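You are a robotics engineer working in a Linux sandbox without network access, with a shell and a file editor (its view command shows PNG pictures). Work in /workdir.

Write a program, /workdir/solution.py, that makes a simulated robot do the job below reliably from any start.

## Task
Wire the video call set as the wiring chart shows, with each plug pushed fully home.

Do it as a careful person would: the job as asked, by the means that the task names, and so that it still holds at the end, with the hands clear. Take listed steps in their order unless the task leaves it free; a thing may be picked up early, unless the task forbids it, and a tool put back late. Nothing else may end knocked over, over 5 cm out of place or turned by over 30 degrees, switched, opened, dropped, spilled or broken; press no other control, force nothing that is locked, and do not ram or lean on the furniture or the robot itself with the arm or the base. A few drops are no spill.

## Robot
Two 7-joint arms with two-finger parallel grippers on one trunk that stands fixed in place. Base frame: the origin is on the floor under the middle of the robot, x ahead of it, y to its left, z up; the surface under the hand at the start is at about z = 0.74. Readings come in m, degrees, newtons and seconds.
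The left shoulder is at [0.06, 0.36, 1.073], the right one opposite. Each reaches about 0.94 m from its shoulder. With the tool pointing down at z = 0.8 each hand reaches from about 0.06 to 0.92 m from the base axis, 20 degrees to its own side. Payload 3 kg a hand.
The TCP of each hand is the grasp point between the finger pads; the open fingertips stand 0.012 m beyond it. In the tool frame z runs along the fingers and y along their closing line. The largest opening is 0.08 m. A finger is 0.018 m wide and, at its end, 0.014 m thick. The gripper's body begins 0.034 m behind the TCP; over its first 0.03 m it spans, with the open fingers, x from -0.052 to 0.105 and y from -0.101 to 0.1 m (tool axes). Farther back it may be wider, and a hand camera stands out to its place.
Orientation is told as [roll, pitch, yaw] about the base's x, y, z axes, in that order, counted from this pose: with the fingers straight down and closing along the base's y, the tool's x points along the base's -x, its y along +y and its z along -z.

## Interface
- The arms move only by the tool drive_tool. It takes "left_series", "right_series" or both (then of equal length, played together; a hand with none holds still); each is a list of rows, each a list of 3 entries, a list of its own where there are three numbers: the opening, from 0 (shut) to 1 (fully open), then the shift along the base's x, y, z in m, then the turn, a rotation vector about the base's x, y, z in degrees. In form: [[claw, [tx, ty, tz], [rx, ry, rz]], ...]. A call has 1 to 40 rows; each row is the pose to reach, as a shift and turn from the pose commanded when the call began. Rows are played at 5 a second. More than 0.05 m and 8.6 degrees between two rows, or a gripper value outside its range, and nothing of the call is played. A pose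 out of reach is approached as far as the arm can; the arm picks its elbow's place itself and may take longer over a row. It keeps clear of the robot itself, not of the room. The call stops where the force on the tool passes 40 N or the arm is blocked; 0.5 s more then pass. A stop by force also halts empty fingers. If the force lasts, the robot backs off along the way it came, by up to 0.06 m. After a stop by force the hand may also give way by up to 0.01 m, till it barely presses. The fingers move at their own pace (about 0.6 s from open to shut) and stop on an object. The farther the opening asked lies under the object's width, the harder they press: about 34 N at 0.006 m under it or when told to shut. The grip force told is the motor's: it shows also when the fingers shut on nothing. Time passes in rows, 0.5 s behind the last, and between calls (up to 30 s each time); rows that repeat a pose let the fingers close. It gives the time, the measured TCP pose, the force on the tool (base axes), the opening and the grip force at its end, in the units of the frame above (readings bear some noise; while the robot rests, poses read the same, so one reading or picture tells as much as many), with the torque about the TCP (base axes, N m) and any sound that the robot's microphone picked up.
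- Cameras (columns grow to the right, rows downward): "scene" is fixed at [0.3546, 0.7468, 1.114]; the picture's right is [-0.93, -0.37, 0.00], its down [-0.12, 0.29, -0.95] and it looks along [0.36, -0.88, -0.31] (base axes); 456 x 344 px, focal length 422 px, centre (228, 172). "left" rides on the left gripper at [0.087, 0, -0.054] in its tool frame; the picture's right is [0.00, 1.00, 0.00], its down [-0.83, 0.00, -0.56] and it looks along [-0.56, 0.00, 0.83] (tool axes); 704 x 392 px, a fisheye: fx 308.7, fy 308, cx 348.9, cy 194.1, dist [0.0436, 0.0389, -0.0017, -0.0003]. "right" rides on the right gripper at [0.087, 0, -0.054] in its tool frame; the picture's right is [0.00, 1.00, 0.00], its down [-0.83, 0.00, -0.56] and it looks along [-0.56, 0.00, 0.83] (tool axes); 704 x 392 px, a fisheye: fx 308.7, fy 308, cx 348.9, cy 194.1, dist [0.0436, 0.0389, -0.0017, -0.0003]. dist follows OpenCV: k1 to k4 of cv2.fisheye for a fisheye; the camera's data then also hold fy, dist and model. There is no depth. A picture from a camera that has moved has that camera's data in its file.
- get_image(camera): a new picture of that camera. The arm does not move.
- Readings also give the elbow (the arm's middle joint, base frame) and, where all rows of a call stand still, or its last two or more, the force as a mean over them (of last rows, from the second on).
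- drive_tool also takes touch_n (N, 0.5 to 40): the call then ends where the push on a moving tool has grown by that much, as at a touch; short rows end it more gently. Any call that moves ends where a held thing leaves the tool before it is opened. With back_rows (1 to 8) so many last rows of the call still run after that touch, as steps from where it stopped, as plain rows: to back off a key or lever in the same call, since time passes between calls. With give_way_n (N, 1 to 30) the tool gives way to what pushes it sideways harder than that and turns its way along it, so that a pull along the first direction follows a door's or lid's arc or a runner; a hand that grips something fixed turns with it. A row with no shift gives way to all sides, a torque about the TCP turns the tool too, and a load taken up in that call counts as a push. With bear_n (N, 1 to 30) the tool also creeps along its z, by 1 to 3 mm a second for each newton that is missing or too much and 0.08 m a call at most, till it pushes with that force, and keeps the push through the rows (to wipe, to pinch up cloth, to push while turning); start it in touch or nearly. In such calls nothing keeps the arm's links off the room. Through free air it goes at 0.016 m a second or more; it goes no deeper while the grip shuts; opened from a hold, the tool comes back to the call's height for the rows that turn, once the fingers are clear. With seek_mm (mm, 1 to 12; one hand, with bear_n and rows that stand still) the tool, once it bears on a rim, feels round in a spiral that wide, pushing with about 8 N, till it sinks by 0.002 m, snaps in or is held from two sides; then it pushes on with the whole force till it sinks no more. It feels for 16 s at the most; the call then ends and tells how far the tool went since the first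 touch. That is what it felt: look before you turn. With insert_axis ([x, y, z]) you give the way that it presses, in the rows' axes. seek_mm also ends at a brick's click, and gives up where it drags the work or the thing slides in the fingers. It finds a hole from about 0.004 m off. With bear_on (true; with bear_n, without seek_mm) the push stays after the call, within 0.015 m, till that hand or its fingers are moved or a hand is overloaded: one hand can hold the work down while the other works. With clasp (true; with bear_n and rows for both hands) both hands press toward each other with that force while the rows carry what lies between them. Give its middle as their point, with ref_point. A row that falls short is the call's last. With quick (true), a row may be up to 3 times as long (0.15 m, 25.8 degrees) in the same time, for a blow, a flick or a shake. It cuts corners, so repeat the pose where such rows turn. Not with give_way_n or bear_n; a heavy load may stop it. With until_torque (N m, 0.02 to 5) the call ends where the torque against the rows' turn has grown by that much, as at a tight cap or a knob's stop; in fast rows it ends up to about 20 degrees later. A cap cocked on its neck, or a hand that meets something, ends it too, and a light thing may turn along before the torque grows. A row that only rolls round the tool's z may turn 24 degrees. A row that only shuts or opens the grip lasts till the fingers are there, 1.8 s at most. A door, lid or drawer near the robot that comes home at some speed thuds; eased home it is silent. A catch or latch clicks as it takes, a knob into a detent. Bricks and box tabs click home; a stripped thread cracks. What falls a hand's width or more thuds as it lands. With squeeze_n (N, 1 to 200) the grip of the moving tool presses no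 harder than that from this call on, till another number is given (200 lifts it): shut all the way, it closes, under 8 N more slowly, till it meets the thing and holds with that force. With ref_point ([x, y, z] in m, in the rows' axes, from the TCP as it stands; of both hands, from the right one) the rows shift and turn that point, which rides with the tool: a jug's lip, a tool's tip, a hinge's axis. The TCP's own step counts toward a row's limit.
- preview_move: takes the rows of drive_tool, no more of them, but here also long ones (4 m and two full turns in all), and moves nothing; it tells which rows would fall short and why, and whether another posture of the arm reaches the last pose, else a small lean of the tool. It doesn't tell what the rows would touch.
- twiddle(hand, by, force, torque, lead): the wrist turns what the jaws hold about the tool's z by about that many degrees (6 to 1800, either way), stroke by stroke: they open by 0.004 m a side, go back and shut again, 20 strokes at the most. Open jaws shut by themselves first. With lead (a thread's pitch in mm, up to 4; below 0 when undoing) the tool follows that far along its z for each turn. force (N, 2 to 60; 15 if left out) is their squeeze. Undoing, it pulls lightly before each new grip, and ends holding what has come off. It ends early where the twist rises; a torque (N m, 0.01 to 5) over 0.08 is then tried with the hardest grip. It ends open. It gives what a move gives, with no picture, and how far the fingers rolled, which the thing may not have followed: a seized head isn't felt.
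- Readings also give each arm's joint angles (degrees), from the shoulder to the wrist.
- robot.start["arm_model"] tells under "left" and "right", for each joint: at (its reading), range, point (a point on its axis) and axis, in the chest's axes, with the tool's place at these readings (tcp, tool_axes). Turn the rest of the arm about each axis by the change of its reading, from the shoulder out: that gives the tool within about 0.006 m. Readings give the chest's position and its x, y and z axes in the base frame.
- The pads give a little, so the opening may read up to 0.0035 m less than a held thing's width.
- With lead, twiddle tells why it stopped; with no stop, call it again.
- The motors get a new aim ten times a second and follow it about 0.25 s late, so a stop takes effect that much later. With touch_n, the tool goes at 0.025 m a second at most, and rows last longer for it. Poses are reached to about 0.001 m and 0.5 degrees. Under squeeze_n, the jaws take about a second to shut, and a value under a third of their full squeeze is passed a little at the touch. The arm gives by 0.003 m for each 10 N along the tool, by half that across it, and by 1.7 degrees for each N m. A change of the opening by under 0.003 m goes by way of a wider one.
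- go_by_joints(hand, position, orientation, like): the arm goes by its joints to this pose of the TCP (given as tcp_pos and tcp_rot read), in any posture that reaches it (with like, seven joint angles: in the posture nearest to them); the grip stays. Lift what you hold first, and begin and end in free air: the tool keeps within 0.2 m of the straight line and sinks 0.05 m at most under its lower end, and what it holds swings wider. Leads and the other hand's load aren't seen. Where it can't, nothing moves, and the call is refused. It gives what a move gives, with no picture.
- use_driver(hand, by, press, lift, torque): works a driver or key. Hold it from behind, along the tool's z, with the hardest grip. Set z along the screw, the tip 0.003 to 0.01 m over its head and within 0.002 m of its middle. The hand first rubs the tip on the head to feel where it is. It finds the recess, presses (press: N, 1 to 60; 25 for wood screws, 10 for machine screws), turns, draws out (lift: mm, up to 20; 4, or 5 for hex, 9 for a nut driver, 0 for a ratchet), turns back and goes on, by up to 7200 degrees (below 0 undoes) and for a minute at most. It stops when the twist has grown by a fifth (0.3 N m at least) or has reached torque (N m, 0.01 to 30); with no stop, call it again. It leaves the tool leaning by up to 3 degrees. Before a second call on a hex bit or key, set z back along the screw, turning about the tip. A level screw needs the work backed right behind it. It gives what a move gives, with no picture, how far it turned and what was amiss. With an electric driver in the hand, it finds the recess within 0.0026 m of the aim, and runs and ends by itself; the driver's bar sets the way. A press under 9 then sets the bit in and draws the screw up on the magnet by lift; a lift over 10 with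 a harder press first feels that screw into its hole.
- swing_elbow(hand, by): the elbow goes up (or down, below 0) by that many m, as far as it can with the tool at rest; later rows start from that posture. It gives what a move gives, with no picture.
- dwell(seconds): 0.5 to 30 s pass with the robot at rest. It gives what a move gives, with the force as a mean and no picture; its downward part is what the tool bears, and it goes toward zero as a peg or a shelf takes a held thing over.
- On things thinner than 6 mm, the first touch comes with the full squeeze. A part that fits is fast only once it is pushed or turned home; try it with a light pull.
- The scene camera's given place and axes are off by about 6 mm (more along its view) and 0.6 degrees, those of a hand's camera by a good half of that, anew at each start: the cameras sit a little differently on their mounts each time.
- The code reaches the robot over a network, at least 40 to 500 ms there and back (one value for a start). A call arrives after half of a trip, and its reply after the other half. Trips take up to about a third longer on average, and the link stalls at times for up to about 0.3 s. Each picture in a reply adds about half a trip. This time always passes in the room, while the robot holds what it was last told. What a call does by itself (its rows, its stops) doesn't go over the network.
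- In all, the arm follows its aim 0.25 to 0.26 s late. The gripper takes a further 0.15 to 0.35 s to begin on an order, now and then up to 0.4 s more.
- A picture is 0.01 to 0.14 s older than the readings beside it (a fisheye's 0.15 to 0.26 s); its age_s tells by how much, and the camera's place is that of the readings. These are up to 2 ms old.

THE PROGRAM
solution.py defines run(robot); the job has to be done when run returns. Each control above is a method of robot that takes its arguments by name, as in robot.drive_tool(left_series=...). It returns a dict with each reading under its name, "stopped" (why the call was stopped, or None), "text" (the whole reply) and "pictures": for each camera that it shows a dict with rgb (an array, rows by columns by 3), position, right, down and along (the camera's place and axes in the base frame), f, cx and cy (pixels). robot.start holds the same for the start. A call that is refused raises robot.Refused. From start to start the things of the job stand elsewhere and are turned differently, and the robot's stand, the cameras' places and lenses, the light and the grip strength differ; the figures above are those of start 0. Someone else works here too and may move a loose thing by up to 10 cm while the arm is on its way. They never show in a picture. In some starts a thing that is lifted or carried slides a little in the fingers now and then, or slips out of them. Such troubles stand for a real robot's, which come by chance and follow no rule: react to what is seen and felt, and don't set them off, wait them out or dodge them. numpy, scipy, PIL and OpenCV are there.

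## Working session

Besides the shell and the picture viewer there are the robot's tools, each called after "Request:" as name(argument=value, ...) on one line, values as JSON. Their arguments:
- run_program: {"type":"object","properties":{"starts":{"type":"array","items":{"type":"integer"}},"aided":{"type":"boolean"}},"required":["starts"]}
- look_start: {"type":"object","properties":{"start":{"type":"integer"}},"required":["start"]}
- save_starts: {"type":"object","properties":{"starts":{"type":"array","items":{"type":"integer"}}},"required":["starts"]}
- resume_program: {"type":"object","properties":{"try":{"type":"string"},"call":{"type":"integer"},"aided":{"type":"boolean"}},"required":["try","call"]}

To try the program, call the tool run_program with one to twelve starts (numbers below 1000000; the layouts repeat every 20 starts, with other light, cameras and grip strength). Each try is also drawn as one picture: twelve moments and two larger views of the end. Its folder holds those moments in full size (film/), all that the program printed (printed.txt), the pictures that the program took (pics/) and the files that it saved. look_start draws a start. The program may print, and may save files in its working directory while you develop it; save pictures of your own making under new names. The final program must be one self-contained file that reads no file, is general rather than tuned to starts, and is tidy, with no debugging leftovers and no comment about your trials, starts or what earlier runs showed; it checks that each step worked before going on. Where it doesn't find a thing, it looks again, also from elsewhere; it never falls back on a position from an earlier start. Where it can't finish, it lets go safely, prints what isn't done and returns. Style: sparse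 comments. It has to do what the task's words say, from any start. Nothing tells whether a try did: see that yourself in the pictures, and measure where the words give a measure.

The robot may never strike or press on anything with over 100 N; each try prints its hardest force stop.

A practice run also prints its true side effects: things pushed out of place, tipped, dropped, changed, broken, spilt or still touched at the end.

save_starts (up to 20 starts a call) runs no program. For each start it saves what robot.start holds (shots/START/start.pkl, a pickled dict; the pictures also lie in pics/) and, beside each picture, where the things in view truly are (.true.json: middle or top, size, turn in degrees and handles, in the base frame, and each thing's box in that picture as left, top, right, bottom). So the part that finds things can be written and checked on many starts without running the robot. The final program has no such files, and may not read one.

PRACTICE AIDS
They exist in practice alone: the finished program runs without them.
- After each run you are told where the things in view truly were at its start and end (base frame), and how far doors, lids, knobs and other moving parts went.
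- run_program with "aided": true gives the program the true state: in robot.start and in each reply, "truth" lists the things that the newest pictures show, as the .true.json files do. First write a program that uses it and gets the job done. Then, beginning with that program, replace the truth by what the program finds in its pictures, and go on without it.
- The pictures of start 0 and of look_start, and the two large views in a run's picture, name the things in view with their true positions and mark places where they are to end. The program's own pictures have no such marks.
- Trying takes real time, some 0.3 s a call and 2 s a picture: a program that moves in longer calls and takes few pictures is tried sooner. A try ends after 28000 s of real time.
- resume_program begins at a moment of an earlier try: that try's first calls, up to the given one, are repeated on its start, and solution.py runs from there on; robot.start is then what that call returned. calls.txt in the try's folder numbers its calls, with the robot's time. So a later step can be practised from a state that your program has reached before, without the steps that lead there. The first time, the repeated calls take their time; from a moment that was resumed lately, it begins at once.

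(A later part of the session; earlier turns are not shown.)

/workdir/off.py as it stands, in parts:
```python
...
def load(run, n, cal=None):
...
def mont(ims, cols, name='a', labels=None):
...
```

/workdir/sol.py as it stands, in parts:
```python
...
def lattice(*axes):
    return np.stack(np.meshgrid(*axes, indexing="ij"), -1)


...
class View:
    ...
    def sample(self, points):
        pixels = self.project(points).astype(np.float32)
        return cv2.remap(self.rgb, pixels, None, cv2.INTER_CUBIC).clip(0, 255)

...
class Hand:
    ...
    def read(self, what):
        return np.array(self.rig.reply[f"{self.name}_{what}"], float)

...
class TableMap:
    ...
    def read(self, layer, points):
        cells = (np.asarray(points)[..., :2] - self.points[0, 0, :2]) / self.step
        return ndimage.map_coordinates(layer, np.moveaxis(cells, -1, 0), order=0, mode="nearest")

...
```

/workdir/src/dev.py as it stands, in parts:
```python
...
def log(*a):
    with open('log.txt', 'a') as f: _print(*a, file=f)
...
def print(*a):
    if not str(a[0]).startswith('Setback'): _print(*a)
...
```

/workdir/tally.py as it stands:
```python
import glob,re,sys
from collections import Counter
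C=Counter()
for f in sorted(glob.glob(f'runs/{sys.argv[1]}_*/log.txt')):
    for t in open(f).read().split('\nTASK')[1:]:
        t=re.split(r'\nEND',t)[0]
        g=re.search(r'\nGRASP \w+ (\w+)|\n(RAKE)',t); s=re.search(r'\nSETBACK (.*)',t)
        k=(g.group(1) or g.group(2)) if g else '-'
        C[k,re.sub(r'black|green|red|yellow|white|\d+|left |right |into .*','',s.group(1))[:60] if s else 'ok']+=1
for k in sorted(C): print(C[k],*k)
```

Request:
run_program(starts=[21,23,25,26,27,28,30,32,35,37,38,39], aided=true)

```text
start 21: the program ran to its end; ended at 1015 s after 544 calls; force stops 1, the hardest at 40 N; side effects: none; picture: runs/013_start21/film.png
truly, at the start (base frame, m): black lead middle [0.658, 0.163, 0.743]; black plug middle [0.663, -0.098, 0.746], turned -179.0 degrees; black plug middle [0.652, 0.425, 0.746], turned 1.0 degrees; green lead middle [0.584, 0.097, 0.743]; green plug middle [0.581, -0.167, 0.746], turned 179.0 degrees; green plug middle [0.588, 0.361, 0.746], turned -1.0 degrees; red lead middle [0.73, -0.209, 0.743]; red plug middle [0.72, 0.052, 0.746], turned 2.0 degrees; red plug middle [0.739, -0.471, 0.746], turned -178.0 degrees; yellow lead middle [0.609, -0.1, 0.743]; yellow plug middle [0.647, 0.161, 0.746], turned -8.0 degrees; yellow plug middle [0.57, -0.36, 0.746], turned 172.0 degrees; white lead middle [0.54, -0.005, 0.743]; white plug middle [0.528, 0.256, 0.746], turned 2.0 degrees; white plug middle [0.551, -0.267, 0.746], turned -178.0 degrees
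truly, at the end (base frame, m): black lead middle [0.604, 0.228, 0.751]; black plug middle [0.73, 0.118, 0.766], turned -90.0 degrees; black plug middle [0.73, 0.365, 0.767], turned -90.0 degrees; green lead middle [0.598, 0.15, 0.752]; green plug middle [0.733, 0.044, 0.766], turned -90.0 degrees; green plug middle [0.733, 0.247, 0.766], turned -89.0 degrees; red lead middle [0.615, -0.155, 0.755]; red plug middle [0.73, -0.028, 0.767], turned -90.0 degrees; red plug middle [0.73, -0.186, 0.767], turned -88.0 degrees; yellow lead middle [0.609, -0.181, 0.753]; yellow plug middle [0.732, -0.064, 0.766], turned -90.0 degrees; yellow plug middle [0.732, -0.269, 0.767], turned -90.0 degrees; white lead middle [0.613, -0.235, 0.754]; white plug middle [0.731, -0.101, 0.766], turned -88.0 degrees; white plug middle [0.731, -0.394, 0.767], turned -92.0 degrees
All five leads are wired as the chart shows.

start 23: the program ran to its end; ended at 1595 s after 738 calls; force stops 1, the hardest at 53 N; side effects: none; picture: runs/013_start23/film.png
truly, at the start (base frame, m): black lead middle [0.668, 0.253, 0.743]; black plug middle [0.648, -0.007, 0.746], turned 171.0 degrees; black plug middle [0.678, 0.515, 0.746], turned -2.0 degrees; green lead middle [0.631, 0.155, 0.743]; green plug middle [0.692, -0.102, 0.746], turned -168.0 degrees; green plug middle [0.57, 0.412, 0.746], turned 13.0 degrees; red lead middle [0.676, -0.011, 0.743]; red plug middle [0.714, 0.247, 0.746], turned -9.0 degrees; red plug middle [0.633, -0.27, 0.746], turned 171.0 degrees; yellow lead middle [0.516, 0.067, 0.743]; yellow plug middle [0.525, 0.33, 0.746], turned -2.0 degrees; yellow plug middle [0.507, -0.196, 0.746], turned 178.0 degrees; white lead middle [0.575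, -0.038, 0.743]; white plug middle [0.577, 0.224, 0.746], turned 0.0 degrees; white plug middle [0.573, -0.3, 0.746], turned 180.0 degrees
truly, at the end (base frame, m): black lead middle [0.603, 0.338, 0.751]; black plug middle [0.73, 0.218, 0.767], turned -90.0 degrees; black plug middle [0.73, 0.466, 0.767], turned -91.0 degrees; green lead middle [0.613, 0.287, 0.752]; green plug middle [0.733, 0.144, 0.766], turned -91.0 degrees; green plug middle [0.73, 0.348, 0.766], turned -91.0 degrees; red lead middle [0.603, -0.034, 0.755]; red plug middle [0.73, 0.072, 0.766], turned -91.0 degrees; red plug middle [0.73, -0.086, 0.767], turned -88.0 degrees; yellow lead middle [0.602, -0.063, 0.753]; yellow plug middle [0.732, 0.036, 0.766], turned -89.0 degrees; yellow plug middle [0.732, -0.169, 0.767], turned -90.0 degrees; white lead middle [0.61, -0.143, 0.754]; white plug middle [0.73, -0.001, 0.767], turned -88.0 degrees; white plug middle [0.731, -0.295, 0.767], turned -90.0 degrees
Not done: green lead at speakerphone IN

start 25: the program ran to its end; ended at 2016 s after 980 calls; force stops 2, the hardest at 40 N; side effects: none; picture: runs/013_start25/film.png
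truly, at the start (base frame, m): black lead middle [0.71, 0.012, 0.743]; black plug middle [0.768, -0.231, 0.75], turned -144.0 degrees; black plug middle [0.702, 0.27, 0.746], turned 9.0 degrees; green lead middle [0.729, 0.161, 0.743]; green plug middle [0.754, -0.102, 0.746], turned -175.0 degrees; green plug middle [0.706, 0.424, 0.746], turned 5.0 degrees; red lead middle [0.737, -0.167, 0.745]; red plug middle [0.663, 0.078, 0.746], turned 25.0 degrees; red plug middle [0.752, -0.423, 0.746], turned -174.0 degrees; yellow lead middle [0.699, -0.229, 0.744]; yellow plug middle [0.76, 0.027, 0.747], turned -17.0 degrees; yellow plug middle [0.638, -0.485, 0.746], turned 167.0 degrees; white lead middle [0.526, -0.109, 0.743]; white plug middle [0.52, 0.152, 0.746], turned 1.0 degrees; white plug middle [0.531, -0.371, 0.746], turned -179.0 degrees
truly, at the end (base frame, m): black lead middle [0.708, 0.132, 0.752]; black plug middle [0.78, 0.067, 0.766], turned -89.0 degrees; black plug middle [0.78, 0.315, 0.766], turned -90.0 degrees; green lead middle [0.706, 0.073, 0.758]; green plug middle [0.783, -0.006, 0.766], turned 91.0 degrees; green plug middle [0.783, 0.197, 0.766], turned -89.0 degrees; red lead middle [0.612, -0.197, 0.752]; red plug middle [0.78, -0.077, 0.766], turned -92.0 degrees; red plug middle [0.552, -0.307, 0.746], turned 127.0 degrees; yellow lead middle [0.714, -0.142, 0.76]; yellow plug middle [0.782, -0.113, 0.766], turned -91.0 degrees; yellow plug middle [0.782, -0.318, 0.766], turned -91.0 degrees; white lead middle [0.66, -0.295, 0.752]; white plug middle [0.781, -0.15, 0.765], turned -90.0 degrees; white plug middle [0.781, -0.445, 0.766], turned -91.0 degrees
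Not done: red lead at camera USB

start 26: the program ran to its end; ended at 1433 s after 691 calls; force stops 4, the hardest at 40 N; side effects: none; picture: runs/013_start26/film.png
truly, at the start (base frame, m): black lead middle [0.662, -0.101, 0.743]; black plug middle [0.714, -0.358, 0.746], turned -168.0 degrees; black plug middle [0.621, 0.157, 0.746], turned 6.0 degrees; green lead middle [0.596, 0.024, 0.743]; green plug middle [0.572, -0.239, 0.746], turned 176.0 degrees; green plug middle [0.62, 0.287, 0.746], turned -5.0 degrees; red lead middle [0.579, -0.109, 0.745]; red plug middle [0.558, 0.146, 0.746], turned -10.0 degrees; red plug middle [0.648, -0.359, 0.746], turned -166.0 degrees; yellow lead middle [0.615, -0.231, 0.745]; yellow plug middle [0.651, 0.024, 0.748], turned -18.0 degrees; yellow plug middle [0.601, -0.491, 0.746], turned 173.0 degrees; white lead middle [0.472, -0.153, 0.743]; white plug middle [0.468, 0.108, 0.746], turned 1.0 degrees; white plug middle [0.476, -0.415, 0.746], turned -179.0 degrees; wiring chart middle [0.982, -0.024, 0.896], turned -95.0 degrees
truly, at the end (base frame, m): black lead middle [0.607, 0.142, 0.75]; black plug middle [0.73, 0.018, 0.767], turned -90.0 degrees; black plug middle [0.73, 0.266, 0.767], turned -93.0 degrees; green lead middle [0.609, 0.078, 0.753]; green plug middle [0.733, -0.056, 0.766], turned -90.0 degrees; green plug middle [0.733, 0.147, 0.766], turned -89.0 degrees; red lead middle [0.615, -0.258, 0.757]; red plug middle [0.73, -0.128, 0.767], turned -90.0 degrees; red plug middle [0.73, -0.285, 0.767], turned -89.0 degrees; yellow lead middle [0.61, -0.29, 0.751]; yellow plug middle [0.732, -0.164, 0.767], turned -89.0 degrees; yellow plug middle [0.732, -0.369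, 0.766], turned -89.0 degrees; white lead middle [0.613, -0.335, 0.755]; white plug middle [0.73, -0.2, 0.767], turned -89.0 degrees; white plug middle [0.73, -0.495, 0.767], turned -90.0 degrees
All five leads are wired as the chart shows.

start 27: the program ran to its end; ended at 1253 s after 531 calls; force stops 1, the hardest at 40 N; side effects: none; picture: runs/013_start27/film.png
truly, at the start (base frame, m): black lead middle [0.667, 0.017, 0.743]; black plug middle [0.668, -0.24, 0.746], turned 167.0 degrees; black plug middle [0.631, 0.274, 0.746], turned 2.0 degrees; green lead middle [0.594, 0.037, 0.743]; green plug middle [0.599, -0.227, 0.746], turned -179.0 degrees; green plug middle [0.589, 0.301, 0.746], turned 1.0 degrees; red lead middle [0.629, -0.112, 0.743]; red plug middle [0.604, 0.147, 0.746], turned 2.0 degrees; red plug middle [0.655, -0.371, 0.746], turned -179.0 degrees; yellow lead middle [0.573, -0.208, 0.743]; yellow plug middle [0.563, 0.055, 0.746], turned 2.0 degrees; yellow plug middle [0.583, -0.471, 0.746], turned -178.0 degrees; white lead middle [0.524, -0.044, 0.743]; white plug middle [0.549, 0.216, 0.746], turned -5.0 degrees; white plug middle [0.499, -0.305, 0.746], turned 175.0 degrees
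truly, at the end (base frame, m): black lead middle [0.605, 0.181, 0.751]; black plug middle [0.73, 0.068, 0.767], turned -90.0 degrees; black plug middle [0.73, 0.315, 0.766], turned -90.0 degrees; green lead middle [0.604, 0.119, 0.754]; green plug middle [0.733, -0.006, 0.766], turned -90.0 degrees; green plug middle [0.733, 0.197, 0.766], turned -91.0 degrees; red lead middle [0.608, -0.188, 0.753]; red plug middle [0.73, -0.078, 0.767], turned -90.0 degrees; red plug middle [0.73, -0.235, 0.767], turned -90.0 degrees; yellow lead middle [0.605, -0.225, 0.751]; yellow plug middle [0.732, -0.114, 0.767], turned -90.0 degrees; yellow plug middle [0.732, -0.319, 0.767], turned -90.0 degrees; white lead middle [0.61, -0.296, 0.753]; white plug middle [0.73, -0.151, 0.767], turned -88.0 degrees; white plug middle [0.731, -0.445, 0.766], turned -91.0 degrees
All five leads are wired as the chart shows.

start 28: the program ran to its end; ended at 1237 s after 573 calls; force stops 3, the hardest at 40 N; side effects: none; picture: runs/013_start28/film.png
truly, at the start (base frame, m): black lead middle [0.65, 0.029, 0.743]; black plug middle [0.646, -0.231, 0.746], turned -179.0 degrees; black plug middle [0.65, 0.289, 0.746], turned 2.0 degrees; green lead middle [0.634, 0.162, 0.744]; green plug middle [0.687, -0.094, 0.746], turned -163.0 degrees; green plug middle [0.617, 0.426, 0.746], turned 3.0 degrees; red lead middle [0.55, -0.094, 0.744]; red plug middle [0.575, 0.166, 0.746], turned -5.0 degrees; red plug middle [0.513, -0.353, 0.746], turned 168.0 degrees; yellow lead middle [0.512, -0.206, 0.743]; yellow plug middle [0.474, 0.055, 0.746], turned 8.0 degrees; yellow plug middle [0.549, -0.467, 0.746], turned -172.0 degrees; white lead middle [0.462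, 0.034, 0.743]; white plug middle [0.459, 0.295, 0.746], turned 1.0 degrees; white plug middle [0.464, -0.228, 0.746], turned -179.0 degrees
truly, at the end (base frame, m): black lead middle [0.554, 0.183, 0.752]; black plug middle [0.68, 0.068, 0.767], turned -90.0 degrees; black plug middle [0.68, 0.315, 0.766], turned -91.0 degrees; green lead middle [0.554, 0.118, 0.757]; green plug middle [0.683, -0.006, 0.766], turned 90.0 degrees; green plug middle [0.683, 0.197, 0.766], turned 89.0 degrees; red lead middle [0.55, -0.181, 0.753]; red plug middle [0.68, -0.078, 0.767], turned -90.0 degrees; red plug middle [0.68, -0.235, 0.766], turned -90.0 degrees; yellow lead middle [0.552, -0.197, 0.752]; yellow plug middle [0.682, -0.114, 0.767], turned -90.0 degrees; yellow plug middle [0.682, -0.319, 0.767], turned -90.0 degrees; white lead middle [0.56, -0.294, 0.754]; white plug middle [0.68, -0.15, 0.767], turned -91.0 degrees; white plug middle [0.681, -0.445, 0.766], turned -91.0 degrees
All five leads are wired as the chart shows.

start 30: the program ran to its end; ended at 1425 s after 720 calls; force stops 1, the hardest at 40 N; side effects: none; picture: runs/013_start30/film.png
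truly, at the start (base frame, m): black lead middle [0.658, 0.075, 0.743]; black plug middle [0.671, -0.186, 0.746], turned -177.0 degrees; black plug middle [0.644, 0.337, 0.746], turned 3.0 degrees; green lead middle [0.596, -0.06, 0.743]; green plug middle [0.55, -0.319, 0.746], turned 165.0 degrees; green plug middle [0.618, 0.203, 0.746], turned -7.0 degrees; red lead middle [0.712, -0.192, 0.743]; red plug middle [0.717, 0.069, 0.746], turned -1.0 degrees; red plug middle [0.706, -0.454, 0.746], turned 179.0 degrees; yellow lead middle [0.597, -0.237, 0.744]; yellow plug middle [0.538, 0.016, 0.746], turned 7.0 degrees; yellow plug middle [0.636, -0.493, 0.746], turned 180.0 degrees; white lead middle [0.509, -0.025, 0.743]; white plug middle [0.551, 0.233, 0.746], turned -9.0 degrees; white plug middle [0.466, -0.284, 0.746], turned 171.0 degrees
truly, at the end (base frame, m): black lead middle [0.66, 0.158, 0.759]; black plug middle [0.73, 0.068, 0.766], turned -90.0 degrees; black plug middle [0.73, 0.315, 0.767], turned -90.0 degrees; green lead middle [0.609, 0.088, 0.75]; green plug middle [0.733, -0.006, 0.766], turned -89.0 degrees; green plug middle [0.733, 0.197, 0.766], turned -90.0 degrees; red lead middle [0.68, -0.075, 0.758]; red plug middle [0.73, -0.078, 0.766], turned -91.0 degrees; red plug middle [0.73, -0.234, 0.766], turned -92.0 degrees; yellow lead middle [0.608, -0.233, 0.753]; yellow plug middle [0.732, -0.114, 0.767], turned -90.0 degrees; yellow plug middle [0.732, -0.319, 0.767], turned -89.0 degrees; white lead middle [0.611, -0.296, 0.753]; white plug middle [0.731, -0.15, 0.766], turned -89.0 degrees; white plug middle [0.731, -0.445, 0.767], turned -89.0 degrees
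All five leads are wired as the chart shows.

start 32: the program ran to its end; ended at 1181 s after 508 calls; force stops 1, the hardest at 40 N; side effects: none; picture: runs/013_start32/film.png
truly, at the start (base frame, m): black lead middle [0.732, 0.183, 0.743]; black plug middle [0.738, -0.078, 0.746], turned -179.0 degrees; black plug middle [0.725, 0.445, 0.746], turned 1.0 degrees; green lead middle [0.654, 0.152, 0.744]; green plug middle [0.655, -0.112, 0.746], turned 176.0 degrees; green plug middle [0.635, 0.416, 0.746], turned 3.0 degrees; red lead middle [0.672, -0.097, 0.746]; red plug middle [0.674, 0.161, 0.746], turned -7.0 degrees; red plug middle [0.687, -0.357, 0.746], turned -177.0 degrees; yellow lead middle [0.667, -0.008, 0.743]; yellow plug middle [0.599, 0.242, 0.746], turned 8.0 degrees; yellow plug middle [0.729, -0.26, 0.746], turned -176.0 degrees; white lead middle [0.538, 0.031, 0.743]; white plug middle [0.532, 0.292, 0.746], turned 1.0 degrees; white plug middle [0.543, -0.231, 0.746], turned -179.0 degrees
truly, at the end (base frame, m): black lead middle [0.652, 0.234, 0.751]; black plug middle [0.78, 0.118, 0.767], turned -90.0 degrees; black plug middle [0.78, 0.364, 0.766], turned -88.0 degrees; green lead middle [0.652, 0.165, 0.753]; green plug middle [0.783, 0.044, 0.766], turned -89.0 degrees; green plug middle [0.783, 0.247, 0.766], turned -90.0 degrees; red lead middle [0.665, -0.159, 0.758]; red plug middle [0.78, -0.028, 0.767], turned -90.0 degrees; red plug middle [0.78, -0.185, 0.767], turned -89.0 degrees; yellow lead middle [0.66, -0.196, 0.753]; yellow plug middle [0.782, -0.064, 0.767], turned -90.0 degrees; yellow plug middle [0.782, -0.269, 0.766], turned -90.0 degrees; white lead middle [0.664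, -0.231, 0.752]; white plug middle [0.781, -0.1, 0.767], turned -89.0 degrees; white plug middle [0.781, -0.395, 0.765], turned -90.0 degrees
All five leads are wired as the chart shows.

start 35: the program ran to its end; ended at 1659 s after 873 calls; force stops 2, the hardest at 40 N; side effects: none; picture: runs/013_start35/film.png
truly, at the start (base frame, m): black lead middle [0.643, 0.08, 0.743]; black plug middle [0.62, -0.18, 0.746], turned 172.0 degrees; black plug middle [0.654, 0.342, 0.746], turned -2.0 degrees; green lead middle [0.516, 0.158, 0.743]; green plug middle [0.532, -0.105, 0.746], turned -175.0 degrees; green plug middle [0.501, 0.421, 0.746], turned 2.0 degrees; red lead middle [0.648, -0.072, 0.743]; red plug middle [0.67, 0.188, 0.746], turned -5.0 degrees; red plug middle [0.625, -0.334, 0.746], turned 173.0 degrees; yellow lead middle [0.493, 0.018, 0.743]; yellow plug middle [0.476, 0.28, 0.746], turned 10.0 degrees; yellow plug middle [0.491, -0.245, 0.746], turned 180.0 degrees; white lead middle [0.467, 0.006, 0.744]; white plug middle [0.429, 0.255, 0.746], turned -5.0 degrees; white plug middle [0.537, -0.242, 0.746], turned -171.0 degrees
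truly, at the end (base frame, m): black lead middle [0.56, 0.336, 0.752]; black plug middle [0.68, 0.218, 0.767], turned -90.0 degrees; black plug middle [0.68, 0.465, 0.767], turned -90.0 degrees; green lead middle [0.558, 0.279, 0.751]; green plug middle [0.683, 0.144, 0.766], turned -91.0 degrees; green plug middle [0.683, 0.347, 0.766], turned -90.0 degrees; red lead middle [0.575, -0.064, 0.752]; red plug middle [0.68, 0.072, 0.766], turned -90.0 degrees; red plug middle [0.68, -0.086, 0.767], turned -88.0 degrees; yellow lead middle [0.558, -0.087, 0.752]; yellow plug middle [0.682, 0.036, 0.766], turned -91.0 degrees; yellow plug middle [0.682, -0.169, 0.766], turned -89.0 degrees; white lead middle [0.609, -0.163, 0.756]; white plug middle [0.68, 0.0, 0.767], turned -100.0 degrees; white plug middle [0.681, -0.295, 0.767], turned -91.0 degrees
All five leads are wired as the chart shows.

start 37: the program ran to its end; ended at 1387 s after 657 calls; force stops 0; side effects: none; picture: runs/013_start37/film.png
truly, at the start (base frame, m): black lead middle [0.738, 0.17, 0.744]; black plug middle [0.681, -0.084, 0.746], turned 162.0 degrees; black plug middle [0.751, 0.428, 0.746], turned 6.0 degrees; green lead middle [0.616, 0.018, 0.743]; green plug middle [0.602, -0.245, 0.746], turned 177.0 degrees; green plug middle [0.629, 0.282, 0.746], turned -3.0 degrees; red lead middle [0.726, -0.031, 0.743]; red plug middle [0.692, 0.226, 0.746], turned 3.0 degrees; red plug middle [0.754, -0.289, 0.746], turned 180.0 degrees; yellow lead middle [0.585, -0.126, 0.743]; yellow plug middle [0.575, 0.137, 0.746], turned 4.0 degrees; yellow plug middle [0.57, -0.389, 0.746], turned 175.0 degrees; white lead middle [0.553, 0.021, 0.743]; white plug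 middle [0.543, 0.282, 0.746], turned 2.0 degrees; white plug middle [0.563, -0.241, 0.746], turned -178.0 degrees
truly, at the end (base frame, m): black lead middle [0.657, 0.221, 0.753]; black plug middle [0.78, 0.118, 0.767], turned -89.0 degrees; black plug middle [0.78, 0.365, 0.767], turned -90.0 degrees; green lead middle [0.654, 0.175, 0.752]; green plug middle [0.783, 0.044, 0.766], turned -91.0 degrees; green plug middle [0.783, 0.247, 0.766], turned -90.0 degrees; red lead middle [0.666, -0.153, 0.753]; red plug middle [0.78, -0.028, 0.767], turned -90.0 degrees; red plug middle [0.78, -0.185, 0.767], turned -89.0 degrees; yellow lead middle [0.656, -0.169, 0.751]; yellow plug middle [0.782, -0.064, 0.766], turned -90.0 degrees; yellow plug middle [0.782, -0.269, 0.767], turned -90.0 degrees; white lead middle [0.66, -0.248, 0.753]; white plug middle [0.78, -0.1, 0.767], turned -89.0 degrees; white plug middle [0.781, -0.395, 0.765], turned -90.0 degrees
All five leads are wired as the chart shows.

start 38: the program ran to its end; ended at 1314 s after 642 calls; force stops 0; side effects: none; picture: runs/013_start38/film.png
truly, at the start (base frame, m): black lead middle [0.656, 0.147, 0.743]; black plug middle [0.668, -0.114, 0.746], turned -177.0 degrees; black plug middle [0.643, 0.409, 0.746], turned 3.0 degrees; green lead middle [0.579, 0.14, 0.743]; green plug middle [0.552, -0.122, 0.746], turned 174.0 degrees; green plug middle [0.606, 0.403, 0.746], turned -6.0 degrees; red lead middle [0.601, -0.024, 0.744]; red plug middle [0.577, 0.237, 0.746], turned 7.0 degrees; red plug middle [0.616, -0.285, 0.746], turned -177.0 degrees; yellow lead middle [0.501, -0.004, 0.743]; yellow plug middle [0.474, 0.258, 0.746], turned 6.0 degrees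; yellow plug middle [0.527, -0.266, 0.746], turned -174.0 degrees; white lead middle [0.427, -0.074, 0.743]; white plug middle [0.426, 0.187, 0.746], turned 0.0 degrees; white plug middle [0.427, -0.336, 0.746], turned -180.0 degrees
truly, at the end (base frame, m): black lead middle [0.552, 0.288, 0.752]; black plug middle [0.68, 0.168, 0.766], turned -90.0 degrees; black plug middle [0.68, 0.415, 0.767], turned -90.0 degrees; green lead middle [0.557, 0.224, 0.751]; green plug middle [0.683, 0.094, 0.766], turned -91.0 degrees; green plug middle [0.683, 0.297, 0.766], turned -90.0 degrees; red lead middle [0.561, -0.094, 0.753]; red plug middle [0.68, 0.022, 0.767], turned -90.0 degrees; red plug middle [0.68, -0.135, 0.766], turned -89.0 degrees; yellow lead middle [0.568, -0.149, 0.752]; yellow plug middle [0.682, -0.014, 0.766], turned -89.0 degrees; yellow plug middle [0.682, -0.22, 0.766], turned -87.0 degrees; white lead middle [0.561, -0.196, 0.753]; white plug middle [0.68, -0.051, 0.767], turned -89.0 degrees; white plug middle [0.681, -0.345, 0.766], turned -89.0 degrees
All five leads are wired as the chart shows.

start 39: the program ran to its end; ended at 1180 s after 512 calls; force stops 0; side effects: none; picture: runs/013_start39/film.png
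truly, at the start (base frame, m): black lead middle [0.672, 0.129, 0.743]; black plug middle [0.686, -0.132, 0.746], turned -177.0 degrees; black plug middle [0.658, 0.391, 0.746], turned 3.0 degrees; green lead middle [0.539, 0.137, 0.743]; green plug middle [0.561, -0.126, 0.746], turned -175.0 degrees; green plug middle [0.516, 0.4, 0.746], turned 5.0 degrees; red lead middle [0.593, 0.091, 0.743]; red plug middle [0.552, 0.349, 0.746], turned 9.0 degrees; red plug middle [0.63, -0.167, 0.746], turned -172.0 degrees; yellow lead middle [0.58, -0.02, 0.743]; yellow plug middle [0.561, 0.242, 0.746], turned 1.0 degrees; yellow plug middle [0.605, -0.283, 0.746], turned -176.0 degrees; white lead middle [0.49, -0.012, 0.743]; white plug middle [0.475, 0.249, 0.746], turned 3.0 degrees; white plug middle [0.504, -0.274, 0.746], turned -177.0 degrees
truly, at the end (base frame, m): black lead middle [0.606, 0.345, 0.752]; black plug middle [0.73, 0.218, 0.767], turned -90.0 degrees; black plug middle [0.73, 0.465, 0.767], turned -90.0 degrees; green lead middle [0.604, 0.271, 0.752]; green plug middle [0.733, 0.144, 0.766], turned -91.0 degrees; green plug middle [0.733, 0.347, 0.766], turned -90.0 degrees; red lead middle [0.61, -0.044, 0.752]; red plug middle [0.73, 0.072, 0.767], turned -89.0 degrees; red plug middle [0.73, -0.085, 0.767], turned -90.0 degrees; yellow lead middle [0.604, -0.086, 0.752]; yellow plug middle [0.732, 0.036, 0.766], turned -89.0 degrees; yellow plug middle [0.732, -0.169, 0.767], turned -90.0 degrees; white lead middle [0.611, -0.143, 0.754]; white plug middle [0.731, 0.0, 0.766], turned -91.0 degrees; white plug middle [0.731, -0.295, 0.767], turned -90.0 degrees
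All five leads are wired as the chart shows.
```

```bash
cd /workdir && cp solution.py sol_v4.py; python3 tally.py 013; python3 story.py 013_start23 013_start25 013_start35; grep -h EVENT runs/013_*/log.txt | cut -c1-150
```

```text
10 - the  plug is no longer where it was seen
30 RAKE ok
34 body ok
1 body the fingers met something beside the  lead
14 cable ok
6 cable the fingers did not close on the  lead alone
12 cable the fingers met something beside the  lead
152 inserting ok
1 inserting the fingers met something beside the  lead
== 013_start23
16 Non gre -55,-206 y-83 s0.97 |r cabl 5.5 X:fingers met something be
20 Non gre -55,-207 y-75 s0.97 |r cabl 7.0 g-0.8
24 Non red -32,140 y68 s0.95 |l cabl 4.6 g-1.3
28 cam red -106,-394 y-90 s0.99 |r inse 0.5 g-0.9 IN
33 spe gre -169,404 y82 s0.96 |l inse 0.4 g-1.2 IN
38 rou yel -241,-303 y-90 s0.97 |r inse 0.4 g-0.8 IN
43 pow whi -174,-410 y-83 s0.95 |r inse 0.4 g-1.3 IN
48 mon bla -72,381 y75 s0.97 |l inse 1.1 g-0.7 IN COMB COMB !pop !force X:force on tool passed its OUT:camera USB OUT:speakerphone IN
61 Non red -20,-207 y38 s0.98 RAKE
65 Non gre -1,248 y-22 s0.98 X:is no longer where it wa
69 Non gre -1,248 y-22 s0.98 X:is no longer where it wa
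73 cam red -76,-201 y53 s0.99 |r inse 0.8 g-1.1 IN
78 spe gre -1,248 y-22 s0.98 RAKE
82 spe gre -18,254 y-30 s0.75 X:is no longer where it wa
86 spe gre -1,246 y-22 s0.99 X:is no longer where it wa
90 spe gre -1,246 y-22 s0.99 RAKE
94 spe gre -19,252 y-22 s0.77 X:is no longer where it wa
98 spe gre -1,244 y-22 s0.99 X:is no longer where it wa
102 spe gre -2,246 y-22 s0.99 RAKE
106 spe gre -18,250 y-22 s0.80 X:is no longer where it wa
110 hub yel -247,34 y82 s0.97 |l inse 0.4 g-0.8 IN
115 hub whi -196,22 y82 s0.93 |r cabl 3.6 g-1.8
119 hub whi -120,-147 y38 s0.97 |r inse 0.4 g-1.5 IN
124 hub bla -168,27 y-83 s0.94 |l inse 1.1 g-0.5 IN
129 spe gre -2,244 y-15 s0.99 X:is no longer where it wa
133 hub red -196,80 y68 s0.99 |l inse 0.8 g-0.7 IN
138 spe gre -2,244 y-15 s0.99 RAKE
142 spe gre -16,249 y-22 s0.82 X:is no longer where it wa
146 hub gre -154,40 y-75 s0.95 |l inse 0.4 g-1.3 IN
151 spe gre -2,243 y-15 s1.00 X:is no longer where it wa
155 spe gre -1,243 y-15 s0.99 |l cabl 4.1 X:fingers met something be P P P P P P P P P
== 013_start25
16 Non red -44,-384 y-83 s0.99 |r body 3.0 g-0.9
21 Non gre -44,-58 y-83 s0.98 |r body 3.1 g-2.1
26 pow whi -270,-330 y-90 s0.85 |r inse 0.4 g-1.0 IN
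31 rou yel -160,-446 y-105 s0.98 |r inse 0.4 g-0.9 IN
36 spe gre -80,426 y98 s0.95 |l inse 1.0 g-1.3 IN
41 mon bla -97,318 y82 s0.97 |l inse 0.6 g-0.9 IN
46 cam red -114,-412 y-90 s0.94 |r cabl 3.8 g-1.4
50 cam red -156,-374 y-38 s0.99 |r inse 1.0 g-4.8 roll -41 -23
55 cam red -235,-354 y-60 s0.98 |r inse 0.5 g-5.7 roll -43 -25
60 cam red -253,-346 y-68 s0.95 |r inse 0.5 g-6.3 roll 70 -72
65 cam red -252,-344 y-68 s0.82 |r inse 0.5 g-5.7 roll 79 -72
70 cam red -252,-338 y-68 s0.82 |r inse 0.5 g-5.4 roll 84 -88
75 cam red -246,-342 y-68 s0.81 |r inse 0.5 g-5.8 roll 87 -87
80 cam red -246,-338 y-60 s0.83 |r inse 0.5 g-5.7 roll 88 -72
85 cam red -247,-329 y-60 s0.85 |r inse 0.5 g-5.7 roll 88 -72
90 cam red -254,-329 y-60 s0.84 |r inse 0.5 !force g-5.7 roll 89 -89
95 cam red -250,-329 y-53 s0.85 |r inse 0.5 g-5.6 roll 89 -72
100 cam red -235,-278 y-30 s0.76 |r inse 0.5 g-5.7 roll 89 -72
105 cam red -246,-224 y-22 s0.78 |r inse 0.5 g-5.8 roll 88 -72
110 cam red -258,-174 y-30 s0.98 |r inse 0.5 g-5.8 roll 69 -72
115 hub whi -247,-26 y128 s0.87 |r inse 0.6 g-1.4 IN
120 hub yel -142,68 y90 s0.98 |r inse 1.3 g-0.9 IN
125 hub gre -198,-106 y-158 s0.96 |r body 2.3 g-1.1
130 hub gre -236,-24 y-135 s0.99 |r body 2.1 g-1.1
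135 hub bla -132,-96 y-90 s0.92 |l inse 1.1 g-0.8 IN
140 hub gre -156,73 y-150 s0.99 |r body 2.1 g-1.3
145 hub red -139,142 y120 s0.97 RELAY |l body 2.8 g-0.7
150 hub red -184,30 y98 s0.98 |r inse 0.4 !force g-0.6 roll 51 47
155 hub gre -132,-36 y-83 s0.97 |r inse 2.5 g-0.9 no-snap
160 hub red -139,80 y45 s0.98 |r inse 0.8 g-0.6 IN
165 hub gre -100,-40 y142 s0.97 RAKE
169 hub gre -162,-41 y135 s0.99 |r body 2.1 g-1.1
174 hub gre -175,-10 y98 s0.92 |r inse 0.4 g-1.2 no-snap
179 hub gre -160,48 y60 s0.98 |r inse 1.9 g-1.3 IN P P P P P P P P P
== 013_start35
16 Non bla -43,236 y90 s0.96 |l body 3.1 g-0.5
21 Non red -26,79 y82 s0.97 RAKE
25 pow whi -158,-352 y-83 s0.94 |r inse 0.4 g-1.2 IN
30 spe gre -198,312 y90 s0.90 |l inse 0.4 g-1.5 IN
35 cam red -72,-444 y-98 s0.99 |r body 2.7 g-0.5
40 cam red -152,-440 y-75 s0.97 |r inse 0.5 g-0.9 IN
45 rou yel -206,-353 y-90 s0.96 |r inse 0.4 g-0.6 IN
50 mon bla -114,247 y68 s0.91 |l cabl 4.1 g-1.6
54 mon bla -174,206 y0 s0.96 |l inse 0.8 g-1.3 no-snap
59 mon bla -184,349 y22 s0.95 |l inse 1.9 g-0.9 IN COMB
66 hub bla -102,-20 y-68 s0.95 |l inse 0.4 g-0.8 IN
71 hub gre -240,140 y-75 s0.96 |l inse 0.4 g-1.1 IN
76 hub red -166,-155 y38 s0.98 |r inse 0.4 g-1.1 IN
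81 hub yel -229,-98 y60 s0.98 |l inse 0.4 g-0.7 IN
86 hub whi -332,-284 y179 s0.00 |r cabl 3.6 g-1.4 !pop OUT:camera USB
99 cam red -12,-210 y68 s0.99 RAKE !force
103 cam red -18,-203 y68 s0.82 RAKE !force
107 cam red -46,-188 y75 s0.99 RAKE
111 cam red -115,-190 y105 s0.95 |r inse 0.5 g1.1 roll 47 47
116 cam red -196,-179 y105 s0.97 |r inse 0.6 g-0.5 IN
121 hub whi -328,-343 y-175 s0.00 |r cabl 3.6 g-1.2
125 hub whi -242,-197 y-173 s0.94 |r body 2.1 g-1.2
130 hub whi -214,-62 y-173 s0.94 |r body 2.1 g-1.2
135 hub whi -194,-52 y180 s0.95 |r body 2.1 g-1.2
140 hub whi -224,-89 y158 s0.94 |r body 2.1 g-1.2
145 hub whi -196,-77 y158 s0.94 |r body 2.1 g-1.2
150 hub whi -188,-60 y158 s0.94 |r body 2.1 g-1.1
155 hub whi -244,-96 y165 s0.93 |r body 2.1 g-1.3
160 hub whi -202,-77 y158 s0.94 |r body 2.1 g-1.1
165 hub whi -180,-52 y142 s0.95 |r inse 0.7 g-1.3 IN P P P P X:fingers met something be X:fingers met something be P P P P P P
EVENT 114.3 None stopped in row 14 (left hand): the force on the tool passed its limit at 40 N (the readings are from after the
EVENT 389.8 pop 
EVENT 541.0 pop 
EVENT 545.1 None stopped in row 4 (left hand): the force on the tool passed its limit at 53 N (the readings are from after the 
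EVENT 833.3 None stopped in row 7 (right hand): the force on the tool passed its limit at 40 N (the readings are from after the
EVENT 1379.7 None stopped in row 7 (right hand): the force on the tool passed its limit at 40 N (the readings are from after the
EVENT 201.3 None stopped in row 3 (right hand): the force on the tool passed its limit at 40 N (the readings are from after the
EVENT 571.5 pop 
EVENT 681.6 None stopped in row 3 (right hand): the force on the tool passed its limit at 40 N (the readings are from after the
EVENT 707.3 None stopped in row 4 (right hand): the force on the tool passed its limit at 40 N (the readings are from after the
EVENT 767.6 None stopped in row 10 (right hand): the force on the tool passed its limit at 40 N (the readings are from after th
EVENT 349.8 None stopped in row 8 (right hand): the force on the tool passed its limit at 40 N (the readings are from after the
EVENT 349.8 None stopped in row 8 (right hand): the force on the tool passed its limit at 40 N (the readings are from after the
EVENT 385.2 pop 
EVENT 484.9 None stopped in row 7 (left hand): the force on the tool passed its limit at 40 N (the readings are from after the 
EVENT 604.7 None stopped in row 5 (right hand): the force on the tool passed its limit at 40 N (the readings are from after the
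EVENT 886.5 None stopped in row 7 (right hand): the force on the tool passed its limit at 40 N (the readings are from after the
EVENT 113.5 None stopped in row 8 (left hand): the force on the tool passed its limit at 40 N (the readings are from after the 
EVENT 406.6 pop stopped in row 10 (left hand): the force on the tool changed by as much as was asked; the commanded pose now l
EVENT 406.6 pop stopped in row 10 (left hand): the force on the tool changed by as much as was asked; the commanded pose now l
EVENT 822.2 pop 
EVENT 949.1 pop 
EVENT 441.9 pop 
EVENT 547.6 None stopped in row 13 (right hand): the force on the tool passed its limit at 40 N (the readings are from after th
EVENT 760.7 pop 
EVENT 813.2 None stopped in row 4 (right hand): the force on the tool passed its limit at 40 N (the readings are from after the
EVENT 835.1 None stopped in row 5 (right hand): the force on the tool passed its limit at 40 N (the readings are from after the
EVENT 402.4 pop 
EVENT 402.4 pop 
EVENT 542.0 pop 
EVENT 534.2 pop 
EVENT 388.8 pop 
EVENT 388.8 pop 
```

```bash
cd /workdir; for f in runs/013_*/log.txt; do python3 - $f <<'EOF'
import sys,re
L=open(sys.argv[1]).read().split('\n')
ctx=''
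for i,l in enumerate(L):
    if l.startswith(('TASK','COMB','RAKE','GRASP','INSPECTED','PLUGGED','END','NOTE')): ctx=l[:50]
    if l.startswith('EVENT') and not L[i-2].startswith('EVENT'):
        n=L[i+1]
        m=re.search(r'\. \S+ (\w) \[(.*?)\] \[(.*?)\] err \[(.*?)\] F \[(.*?)\] gap (\S+)',n)
        print(sys.argv[1][9:16],l.split()[1],'pop' if 'pop' in l else 'force', '|',ctx,'|',m[1],[round(float(x)*1000) for x in m[2].split()],[round(float(x)) for x in m[3].split()],'err',[round(float(x)) for x in m[4].split()],'F',m[5],m[6])
EOF
done
```

```text
start21 114.3 force | RAKE left | l [-73, 10, 24] [0, 0, -13] err [19, 0, 0] F -0.4, -1.1, 0.3 0.0032
start21 389.8 pop | COMB t=369.1 view 52 ['right'] | r [-92, -325, 14] [0, 0, 0] err [0, -1, 0] F -0.5, 1.2, -0.5 0.001
start23 541.0 pop | NOTE combed to [[-0.12, 0.33], [-0.12, -0.29]] | r [-118, -290, 85] [0, 1, 0] err [1, 0, 0] F -0.5, 0.4, 0.1 0.0017
start23 545.1 force | NOTE combed to [[-0.12, 0.33], [-0.12, -0.29]] | l [-121, 327, 109] [-3, -2, 0] err [79, -123, -171] F 0.4, -1.1, 1.0 0.0797
start25 833.3 force | GRASP right inserting cost 0.54 [-0.252  -0.3234   | r [-253, -324, 15] [-59, 0, -18] err [-1, 0, 0] F -0.4, 0.7, 0.5 0.0264
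start25 1379.7 force | GRASP right inserting cost 0.40 [-0.1824  0.0324   | r [-184, 31, 14] [98, 0, -12] err [-1, -1, 0] F 0.0, -0.4, -0.3 0.026
start26 201.3 force | RAKE right | r [-99, -272, 25] [0, 0, -10] err [72, 0, 0] F 0.4, -1.1, 1.8 0.0038
start26 571.5 pop | NOTE combed to [[-0.09, -0.31]] | r [-92, -310, 85] [0, 0, 0] err [0, 0, 0] F -0.1, -0.1, -0.4 0.0801
start26 681.6 force | RAKE right | r [-24, -222, 26] [0, 0, -23] err [68, 0, 1] F -1.0, -1.0, 2.9 0.0042
start26 707.3 force | RAKE right | r [-24, -211, 26] [0, 0, -23] err [68, 0, 1] F 1.1, -2.3, 4.8 0.0039
start26 767.6 force | RAKE right | r [-53, -202, 26] [0, 0, -17] err [39, 0, 1] F 0.1, -1.1, 0.1 0.0046
start27 349.8 force | COMB t=326.4 view 41 ['left', 'right'] | l [-133, 330, 14] [-1, 0, 0] err [-41, -40, 0] F 2.4, -3.1, -0.7 0.0007
start27 385.2 pop | COMB t=362.1 view 43 ['right'] | r [-92, -324, 14] [0, 0, 0] err [0, 0, 0] F -0.3, 1.0, -0.1 0.0024
start28 484.9 force | GRASP left inserting cost 0.40 [-0.0967  0.4778  0 | l [-95, 478, 15] [96, 0, -12] err [2, 0, 0] F 0.4, -0.1, 0.6 0.0204
start28 604.7 force | COMB t=585.1 view 63 ['right'] | r [-144, -274, 13] [0, 0, 0] err [-52, 50, 0] F 0.8, 0.8, 0.2 0.0013
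start28 886.5 force | GRASP right inserting cost 0.40 [-0.1626  0.0073   | r [-163, 8, 15] [76, 0, -12] err [0, 0, 1] F 0.2, -0.3, -0.3 0.0267
start30 113.5 force | RAKE left | l [-44, 80, 26] [0, 0, -19] err [48, 0, 1] F -0.3, -0.3, 0.4 0.0037
start30 406.6 pop | COMB t=385.0 view 55 ['left', 'right'] | l [-128, 334, 16] [-1, 0, 0] err [-36, -37, 2] F 1.4, -3.3, 0.4 0.0013
start30 822.2 pop | GRASP left inserting cost 2.65 [-0.1448  0.1423  0 | l [-95, -36, 49] [0, 0, -13] err [0, 0, -1] F -0.2, 1.7, -0.7 0.0163
start30 949.1 pop | GRASP left body cost 2.53 [-0.0152  0.3468  0.0289 | l [-124, 345, 44] [1, 0, 0] err [-1, -7, -1] F -0.3, -0.6, -0.7 0.0207
start32 441.9 pop | NOTE combed to [[-0.09, -0.31]] | r [-91, -308, 85] [0, 0, 0] err [0, 0, 0] F -0.5, -0.4, 1.8 0.08
start32 547.6 force | RAKE right | r [-67, -219, 23] [0, 0, -15] err [25, 0, -2] F -0.1, 0.5, 1.7 0.0036
start35 760.7 pop | END 9 | r [-116, -540, 85] [-35, 0, 0] err [0, 0, 0] F 0.4, 1.3, 0.3 0.0152
start35 813.2 force | RAKE right | r [-24, -211, 27] [0, 0, -22] err [68, 0, 2] F -0.1, -0.3, 1.1 0.0041
start35 835.1 force | RAKE right | r [-32, -205, 25] [0, 0, -21] err [60, 1, -1] F -1.0, -0.4, 0.0 0.0037
start37 402.4 pop | COMB t=382.5 view 51 ['left', 'right'] | l [-149, 307, 14] [0, 0, 0] err [0, -1, 0] F 0.6, -1.6, 0.5 0.0013
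start37 542.0 pop | NOTE combed to [[-0.09, -0.31]] | r [-93, -308, 85] [0, 0, 0] err [0, 0, 0] F 0.0, -0.5, 0.5 0.0011
start38 534.2 pop | COMB t=512.7 view 64 ['right'] | r [-92, -324, 13] [0, 0, 0] err [0, 1, 0] F -1.2, 0.9, -0.6 0.0011
start39 388.8 pop | COMB t=363.2 view 45 ['left', 'right'] | l [-92, 371, 13] [0, 0, 0] err [0, 0, -1] F -0.2, -1.9, -0.3 0.0011
```

```bash
cd /workdir && python3 story.py 013_start21 013_start26 013_start27 013_start28 013_start30 013_start32 013_start37 013_start38 013_start39 | grep -v -E "^[0-9]+ [a-z]{3} [a-z]{3} \S+ \S+ \S+ \|. inse \S+ \S+ IN$"; cat comb.py
```

```text
== 013_start21
16 Non red -11,-480 y-90 s0.88 |r body 2.1 g-0.6
21 Non red -28,9 y75 s0.94 RAKE !force
45 cam red -119,-492 y-68 s0.97 |r inse 0.5 g-0.9 IN COMB COMB !pop OUT:camera USB
59 cam red -58,-219 y68 s0.99 |r body 2.9 g-1.0
89 hub gre -214,-44 y-53 s0.96 |l inse 0.4 g-1.7 IN P P P P P P P P P P
== 013_start26
16 Non bla -32,-267 y-75 s0.95 RAKE
30 cam red -112,-272 y-90 s0.99 RAKE !force
34 cam red -114,-272 y-90 s0.99 |r cabl 4.1 X:fingers met something be
38 cam red -114,-272 y-90 s0.99 |r cabl 5.6 g-0.7
42 cam red -172,-230 y-60 s0.98 |r body 3.0 g-0.9
52 rou yel -130,-351 y-68 s0.93 |r inse 1.0 g-0.8 roll -75 -57
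62 mon bla -125,249 y98 s0.96 |l inse 1.6 g-0.8 IN COMB COMB !pop OUT:camera USB
76 Non red -11,-220 y68 s0.95 |r cabl 5.1 X:fingers met something be
80 Non red -12,-219 y68 s0.97 |r cabl 6.6 X:fingers did not close on
84 Non red -12,-220 y68 s0.96 RAKE !force
88 Non red -14,-210 y60 s0.98 RAKE !force
92 cam red -14,-201 y68 s0.96 |r cabl 6.7 X:fingers did not close on
96 cam red -14,-201 y60 s0.97 RAKE !force
100 cam red -42,-192 y82 s0.99 RAKE
104 cam red -119,-186 y98 s0.99 |r inse 0.5 g-0.7 IN COMB
131 hub red -172,-62 y90 s0.97 |r inse 0.4 g-1.0 IN P P P P P P P P P P
== 013_start27
36 pow whi -248,-263 y-98 s0.92 |r inse 0.4 g-1.1 IN COMB !force !force COMB !pop OUT:camera USB
50 Non red -38,-188 y75 s0.98 |r cabl 6.3 X:fingers did not close on
54 Non red -36,-188 y75 s0.98 |r cabl 7.8 X:fingers did not close on
58 Non red -36,-188 y75 s0.98 RAKE
82 hub whi -233,-14 y82 s0.87 RAKE
86 hub whi -234,-14 y82 s0.88 RAKE
90 hub red -203,-28 y75 s0.98 |r cabl 3.8 g-1.4
99 hub red -156,-66 y45 s0.97 |r inse 0.5 g-0.8 IN P P P P P P P P P P
== 013_start28
16 Non bla -46,334 y90 s0.97 |l body 3.0 g-0.7
21 Non bla -50,-172 y-90 s0.98 RAKE
25 Non gre -22,-40 y-60 s0.98 RAKE
29 Non gre -46,-42 y-68 s0.99 |r body 2.9 g-1.5
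54 spe gre -97,482 y98 s0.96 |l inse 0.4 !force g-1.4 IN COMB COMB COMB !force
65 hub bla -140,-25 y-68 s0.90 |l body 3.1 g-1.0
90 hub red -163,8 y75 s0.97 |r inse 0.4 !force g-0.8 IN P P P P P P P P P P
== 013_start30
16 Non red -40,-414 y-90 s0.99 |r body 3.0 g-1.1
21 Non red -30,78 y90 s0.98 RAKE !force
25 Non red -46,78 y98 s0.99 |l body 2.9 g-0.8
50 pow whi -282,-242 y-98 s0.87 |r inse 0.4 g-1.5 IN COMB !pop !pop OUT:camera USB
62 Non red -40,-228 y53 s0.98 |r body 3.0 g-0.9
67 cam red -114,-227 y53 s0.98 |r inse 0.5 g-0.7 IN COMB COMB
96 hub red -146,144 y105 s0.97 |l inse 1.2 X:fingers met something be
101 hub red -145,142 y105 s0.98 |l inse 2.6 g-0.7 !pop IN OUT:hub VIDEO OUT:monitor VIDEO
116 Non bla -14,352 y90 s0.76 RAKE
120 Non bla -16,352 y-90 s0.81 RAKE
124 Non bla -16,350 y90 s0.81 RAKE
128 Non bla -16,349 y90 s0.81 |l body 2.5 g0.1 !pop
146 hub bla -104,46 y120 s0.90 |l inse 1.5 g1.3 roll 36 36
151 hub bla -220,91 y180 s0.91 |l inse 1.0 g-0.4 IN P P P P P P P P P P
== 013_start32
36 cam red -108,-364 y-90 s0.96 |r body 3.0 X:fingers met something be
41 cam red -107,-366 y-90 s0.98 |r cabl 3.6 g-1.8
45 cam red -113,-308 y-83 s0.99 |r inse 0.5 g-0.9 IN COMB COMB !pop OUT:camera USB
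59 Non red -12,-218 y68 s0.97 |r cabl 5.3 X:fingers met something be
63 Non red -12,-218 y68 s0.97 |r cabl 6.8 X:fingers met something be
67 Non red -12,-218 y68 s0.98 RAKE !force
71 Non red -46,-201 y82 s0.98 RAKE
100 hub red -114,-30 y75 s0.98 |r inse 0.4 g-0.9 IN P P P P P P P P P P
== 013_start37
16 Non red -43,-298 y-90 s0.99 |r body 2.9 g-0.6
21 Non bla -46,422 y98 s0.97 |l body 2.8 g-0.1
46 pow whi -234,-250 y-90 s0.92 |r inse 0.4 g-1.0 IN COMB !pop !pop OUT:camera USB
58 Non red -28,-220 y38 s0.99 RAKE
62 cam red -91,-214 y60 s0.99 |r inse 0.5 g-0.4 IN COMB !pop OUT:camera USB
74 Non red -22,-214 y60 s0.98 |r cabl 6.0 X:fingers met something be
78 Non red -26,-218 y60 s0.98 |r cabl 7.4 X:fingers met something be
82 cam red -30,-219 y60 s0.98 |r cabl 5.7 X:fingers met something be
86 cam red -32,-220 y60 s0.98 |r body 3.0 g-0.3
91 cam red -112,-206 y90 s0.99 |r inse 0.5 g-0.5 IN COMB
108 hub whi -258,9 y98 s0.87 |r body 2.8 g-1.3
123 hub yel -236,80 y90 s0.98 |r inse 0.4 g-0.5 IN P P P P P P P P P P
== 013_start38
16 Non bla -54,352 y90 s0.97 |l body 3.6 g-0.7
21 Non bla -37,-96 y-83 s0.95 |r body 3.1 g-0.4
41 cam red -80,-345 y-90 s0.99 |r body 2.6 g-0.9
51 spe gre -92,342 y90 s0.89 |l cabl 4.1 g-1.3
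55 spe gre -256,300 y128 s0.95 |l inse 0.6 g-1.2 IN COMB COMB COMB !pop OUT:camera USB
71 Non red -38,-194 y90 s0.99 |r cabl 5.0 g-1.2
95 hub gre -210,-78 y-120 s0.97 |l cabl 4.7 X:fingers met something be
99 hub gre -210,-78 y-120 s0.97 |l cabl 6.2 X:fingers met something be
103 hub bla -194,-82 y-120 s0.86 |l cabl 4.6 X:fingers met something be
107 hub bla -194,-84 y-120 s0.86 |l cabl 6.1 g-1.5
116 hub gre -211,-80 y-105 s0.97 |l inse 0.5 g-1.3 IN P P P P P P P P P P
== 013_start39
36 rou yel -142,-391 y-83 s0.99 |r cabl 4.6 g-1.1
40 rou yel -119,-313 y-90 s0.99 |r inse 0.4 g-1.0 IN COMB !pop !pop OUT:camera USB
52 Non red -34,-180 y75 s0.99 |r cabl 5.3 X:fingers did not close on
56 Non red -34,-181 y82 s0.97 |r cabl 7.4 X:fingers did not close on
60 Non red -34,-181 y82 s0.98 RAKE
89 hub yel -230,-12 y82 s0.93 |l inse 0.4 g-0.6 IN P P P P P P P P P P
from off import *
import sys,re
ims=[];lab=[];res=.0029
for run in sys.argv[2:]:
    run=f'{sys.argv[1]}_start{run}'; L=open(f'runs/{run}/log.txt').read()
    C=[int(x) for x in re.findall(r'COMB t=\S+ view (\d+)',L)]
    print(run,C,re.findall(r'NOTE combed to (.*)|SETBACK (.*beside the leads)',L))
    if C:
      for n in (C[0]-1,C[-1]+1):
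        ims.append(np.hstack([load(run,k).sample(lattice(np.arange(.02,-.34,-res),ys,[.004])[:,:,0]) for k,ys in ((n,np.arange(.48,0,-res)),(n+1,np.arange(0,-.48,-res)))])); lab.append(f'{run[9:]} {n}')
mont(ims,4,labels=lab)
```

```bash
cd /workdir && cat > comb2.py <<'EOF'
from off import *
import sys,re
ims=[];lab=[];res=.0029
for run in sys.argv[2:]:
    run=f'{sys.argv[1]}_start{run}'; L=open(f'runs/{run}/log.txt').read()
    C=[int(x) for x in re.findall(r'COMB t=\S+ view (\d+)',L)]
    T=[int(x) for x in re.findall(r'TASK t=\S+ real=\S+ view (\d+)',L)]
    ns=[c-1 for c in C]+[min(t for t in T if t>C[-1])-1]
    print(run,ns)
    for n in (ns+[None]*4)[:4]:
        if n is None: ims.append(ims[-1]*0); lab.append(''); continue
        ims.append(np.hstack([load(run,k).sample(lattice(np.arange(.02,-.34,-res),ys,[.004])[:,:,0]) for k,ys in ((n,np.arange(.48,0,-res)),(n+1,np.arange(0,-.48,-res)))])); lab.append(f'{run[9:]} {n}')
mont(ims,4,labels=lab)
EOF
python3 comb2.py 013 21 26 32 38 23 28
```

```text
013_start21 [49, 51, 58]
013_start26 [66, 68, 108, 110]
013_start32 [49, 51, 58]
013_start38 [59, 61, 63, 70]
013_start23 [52, 54, 60]
013_start28 [58, 60, 62, 64]
```

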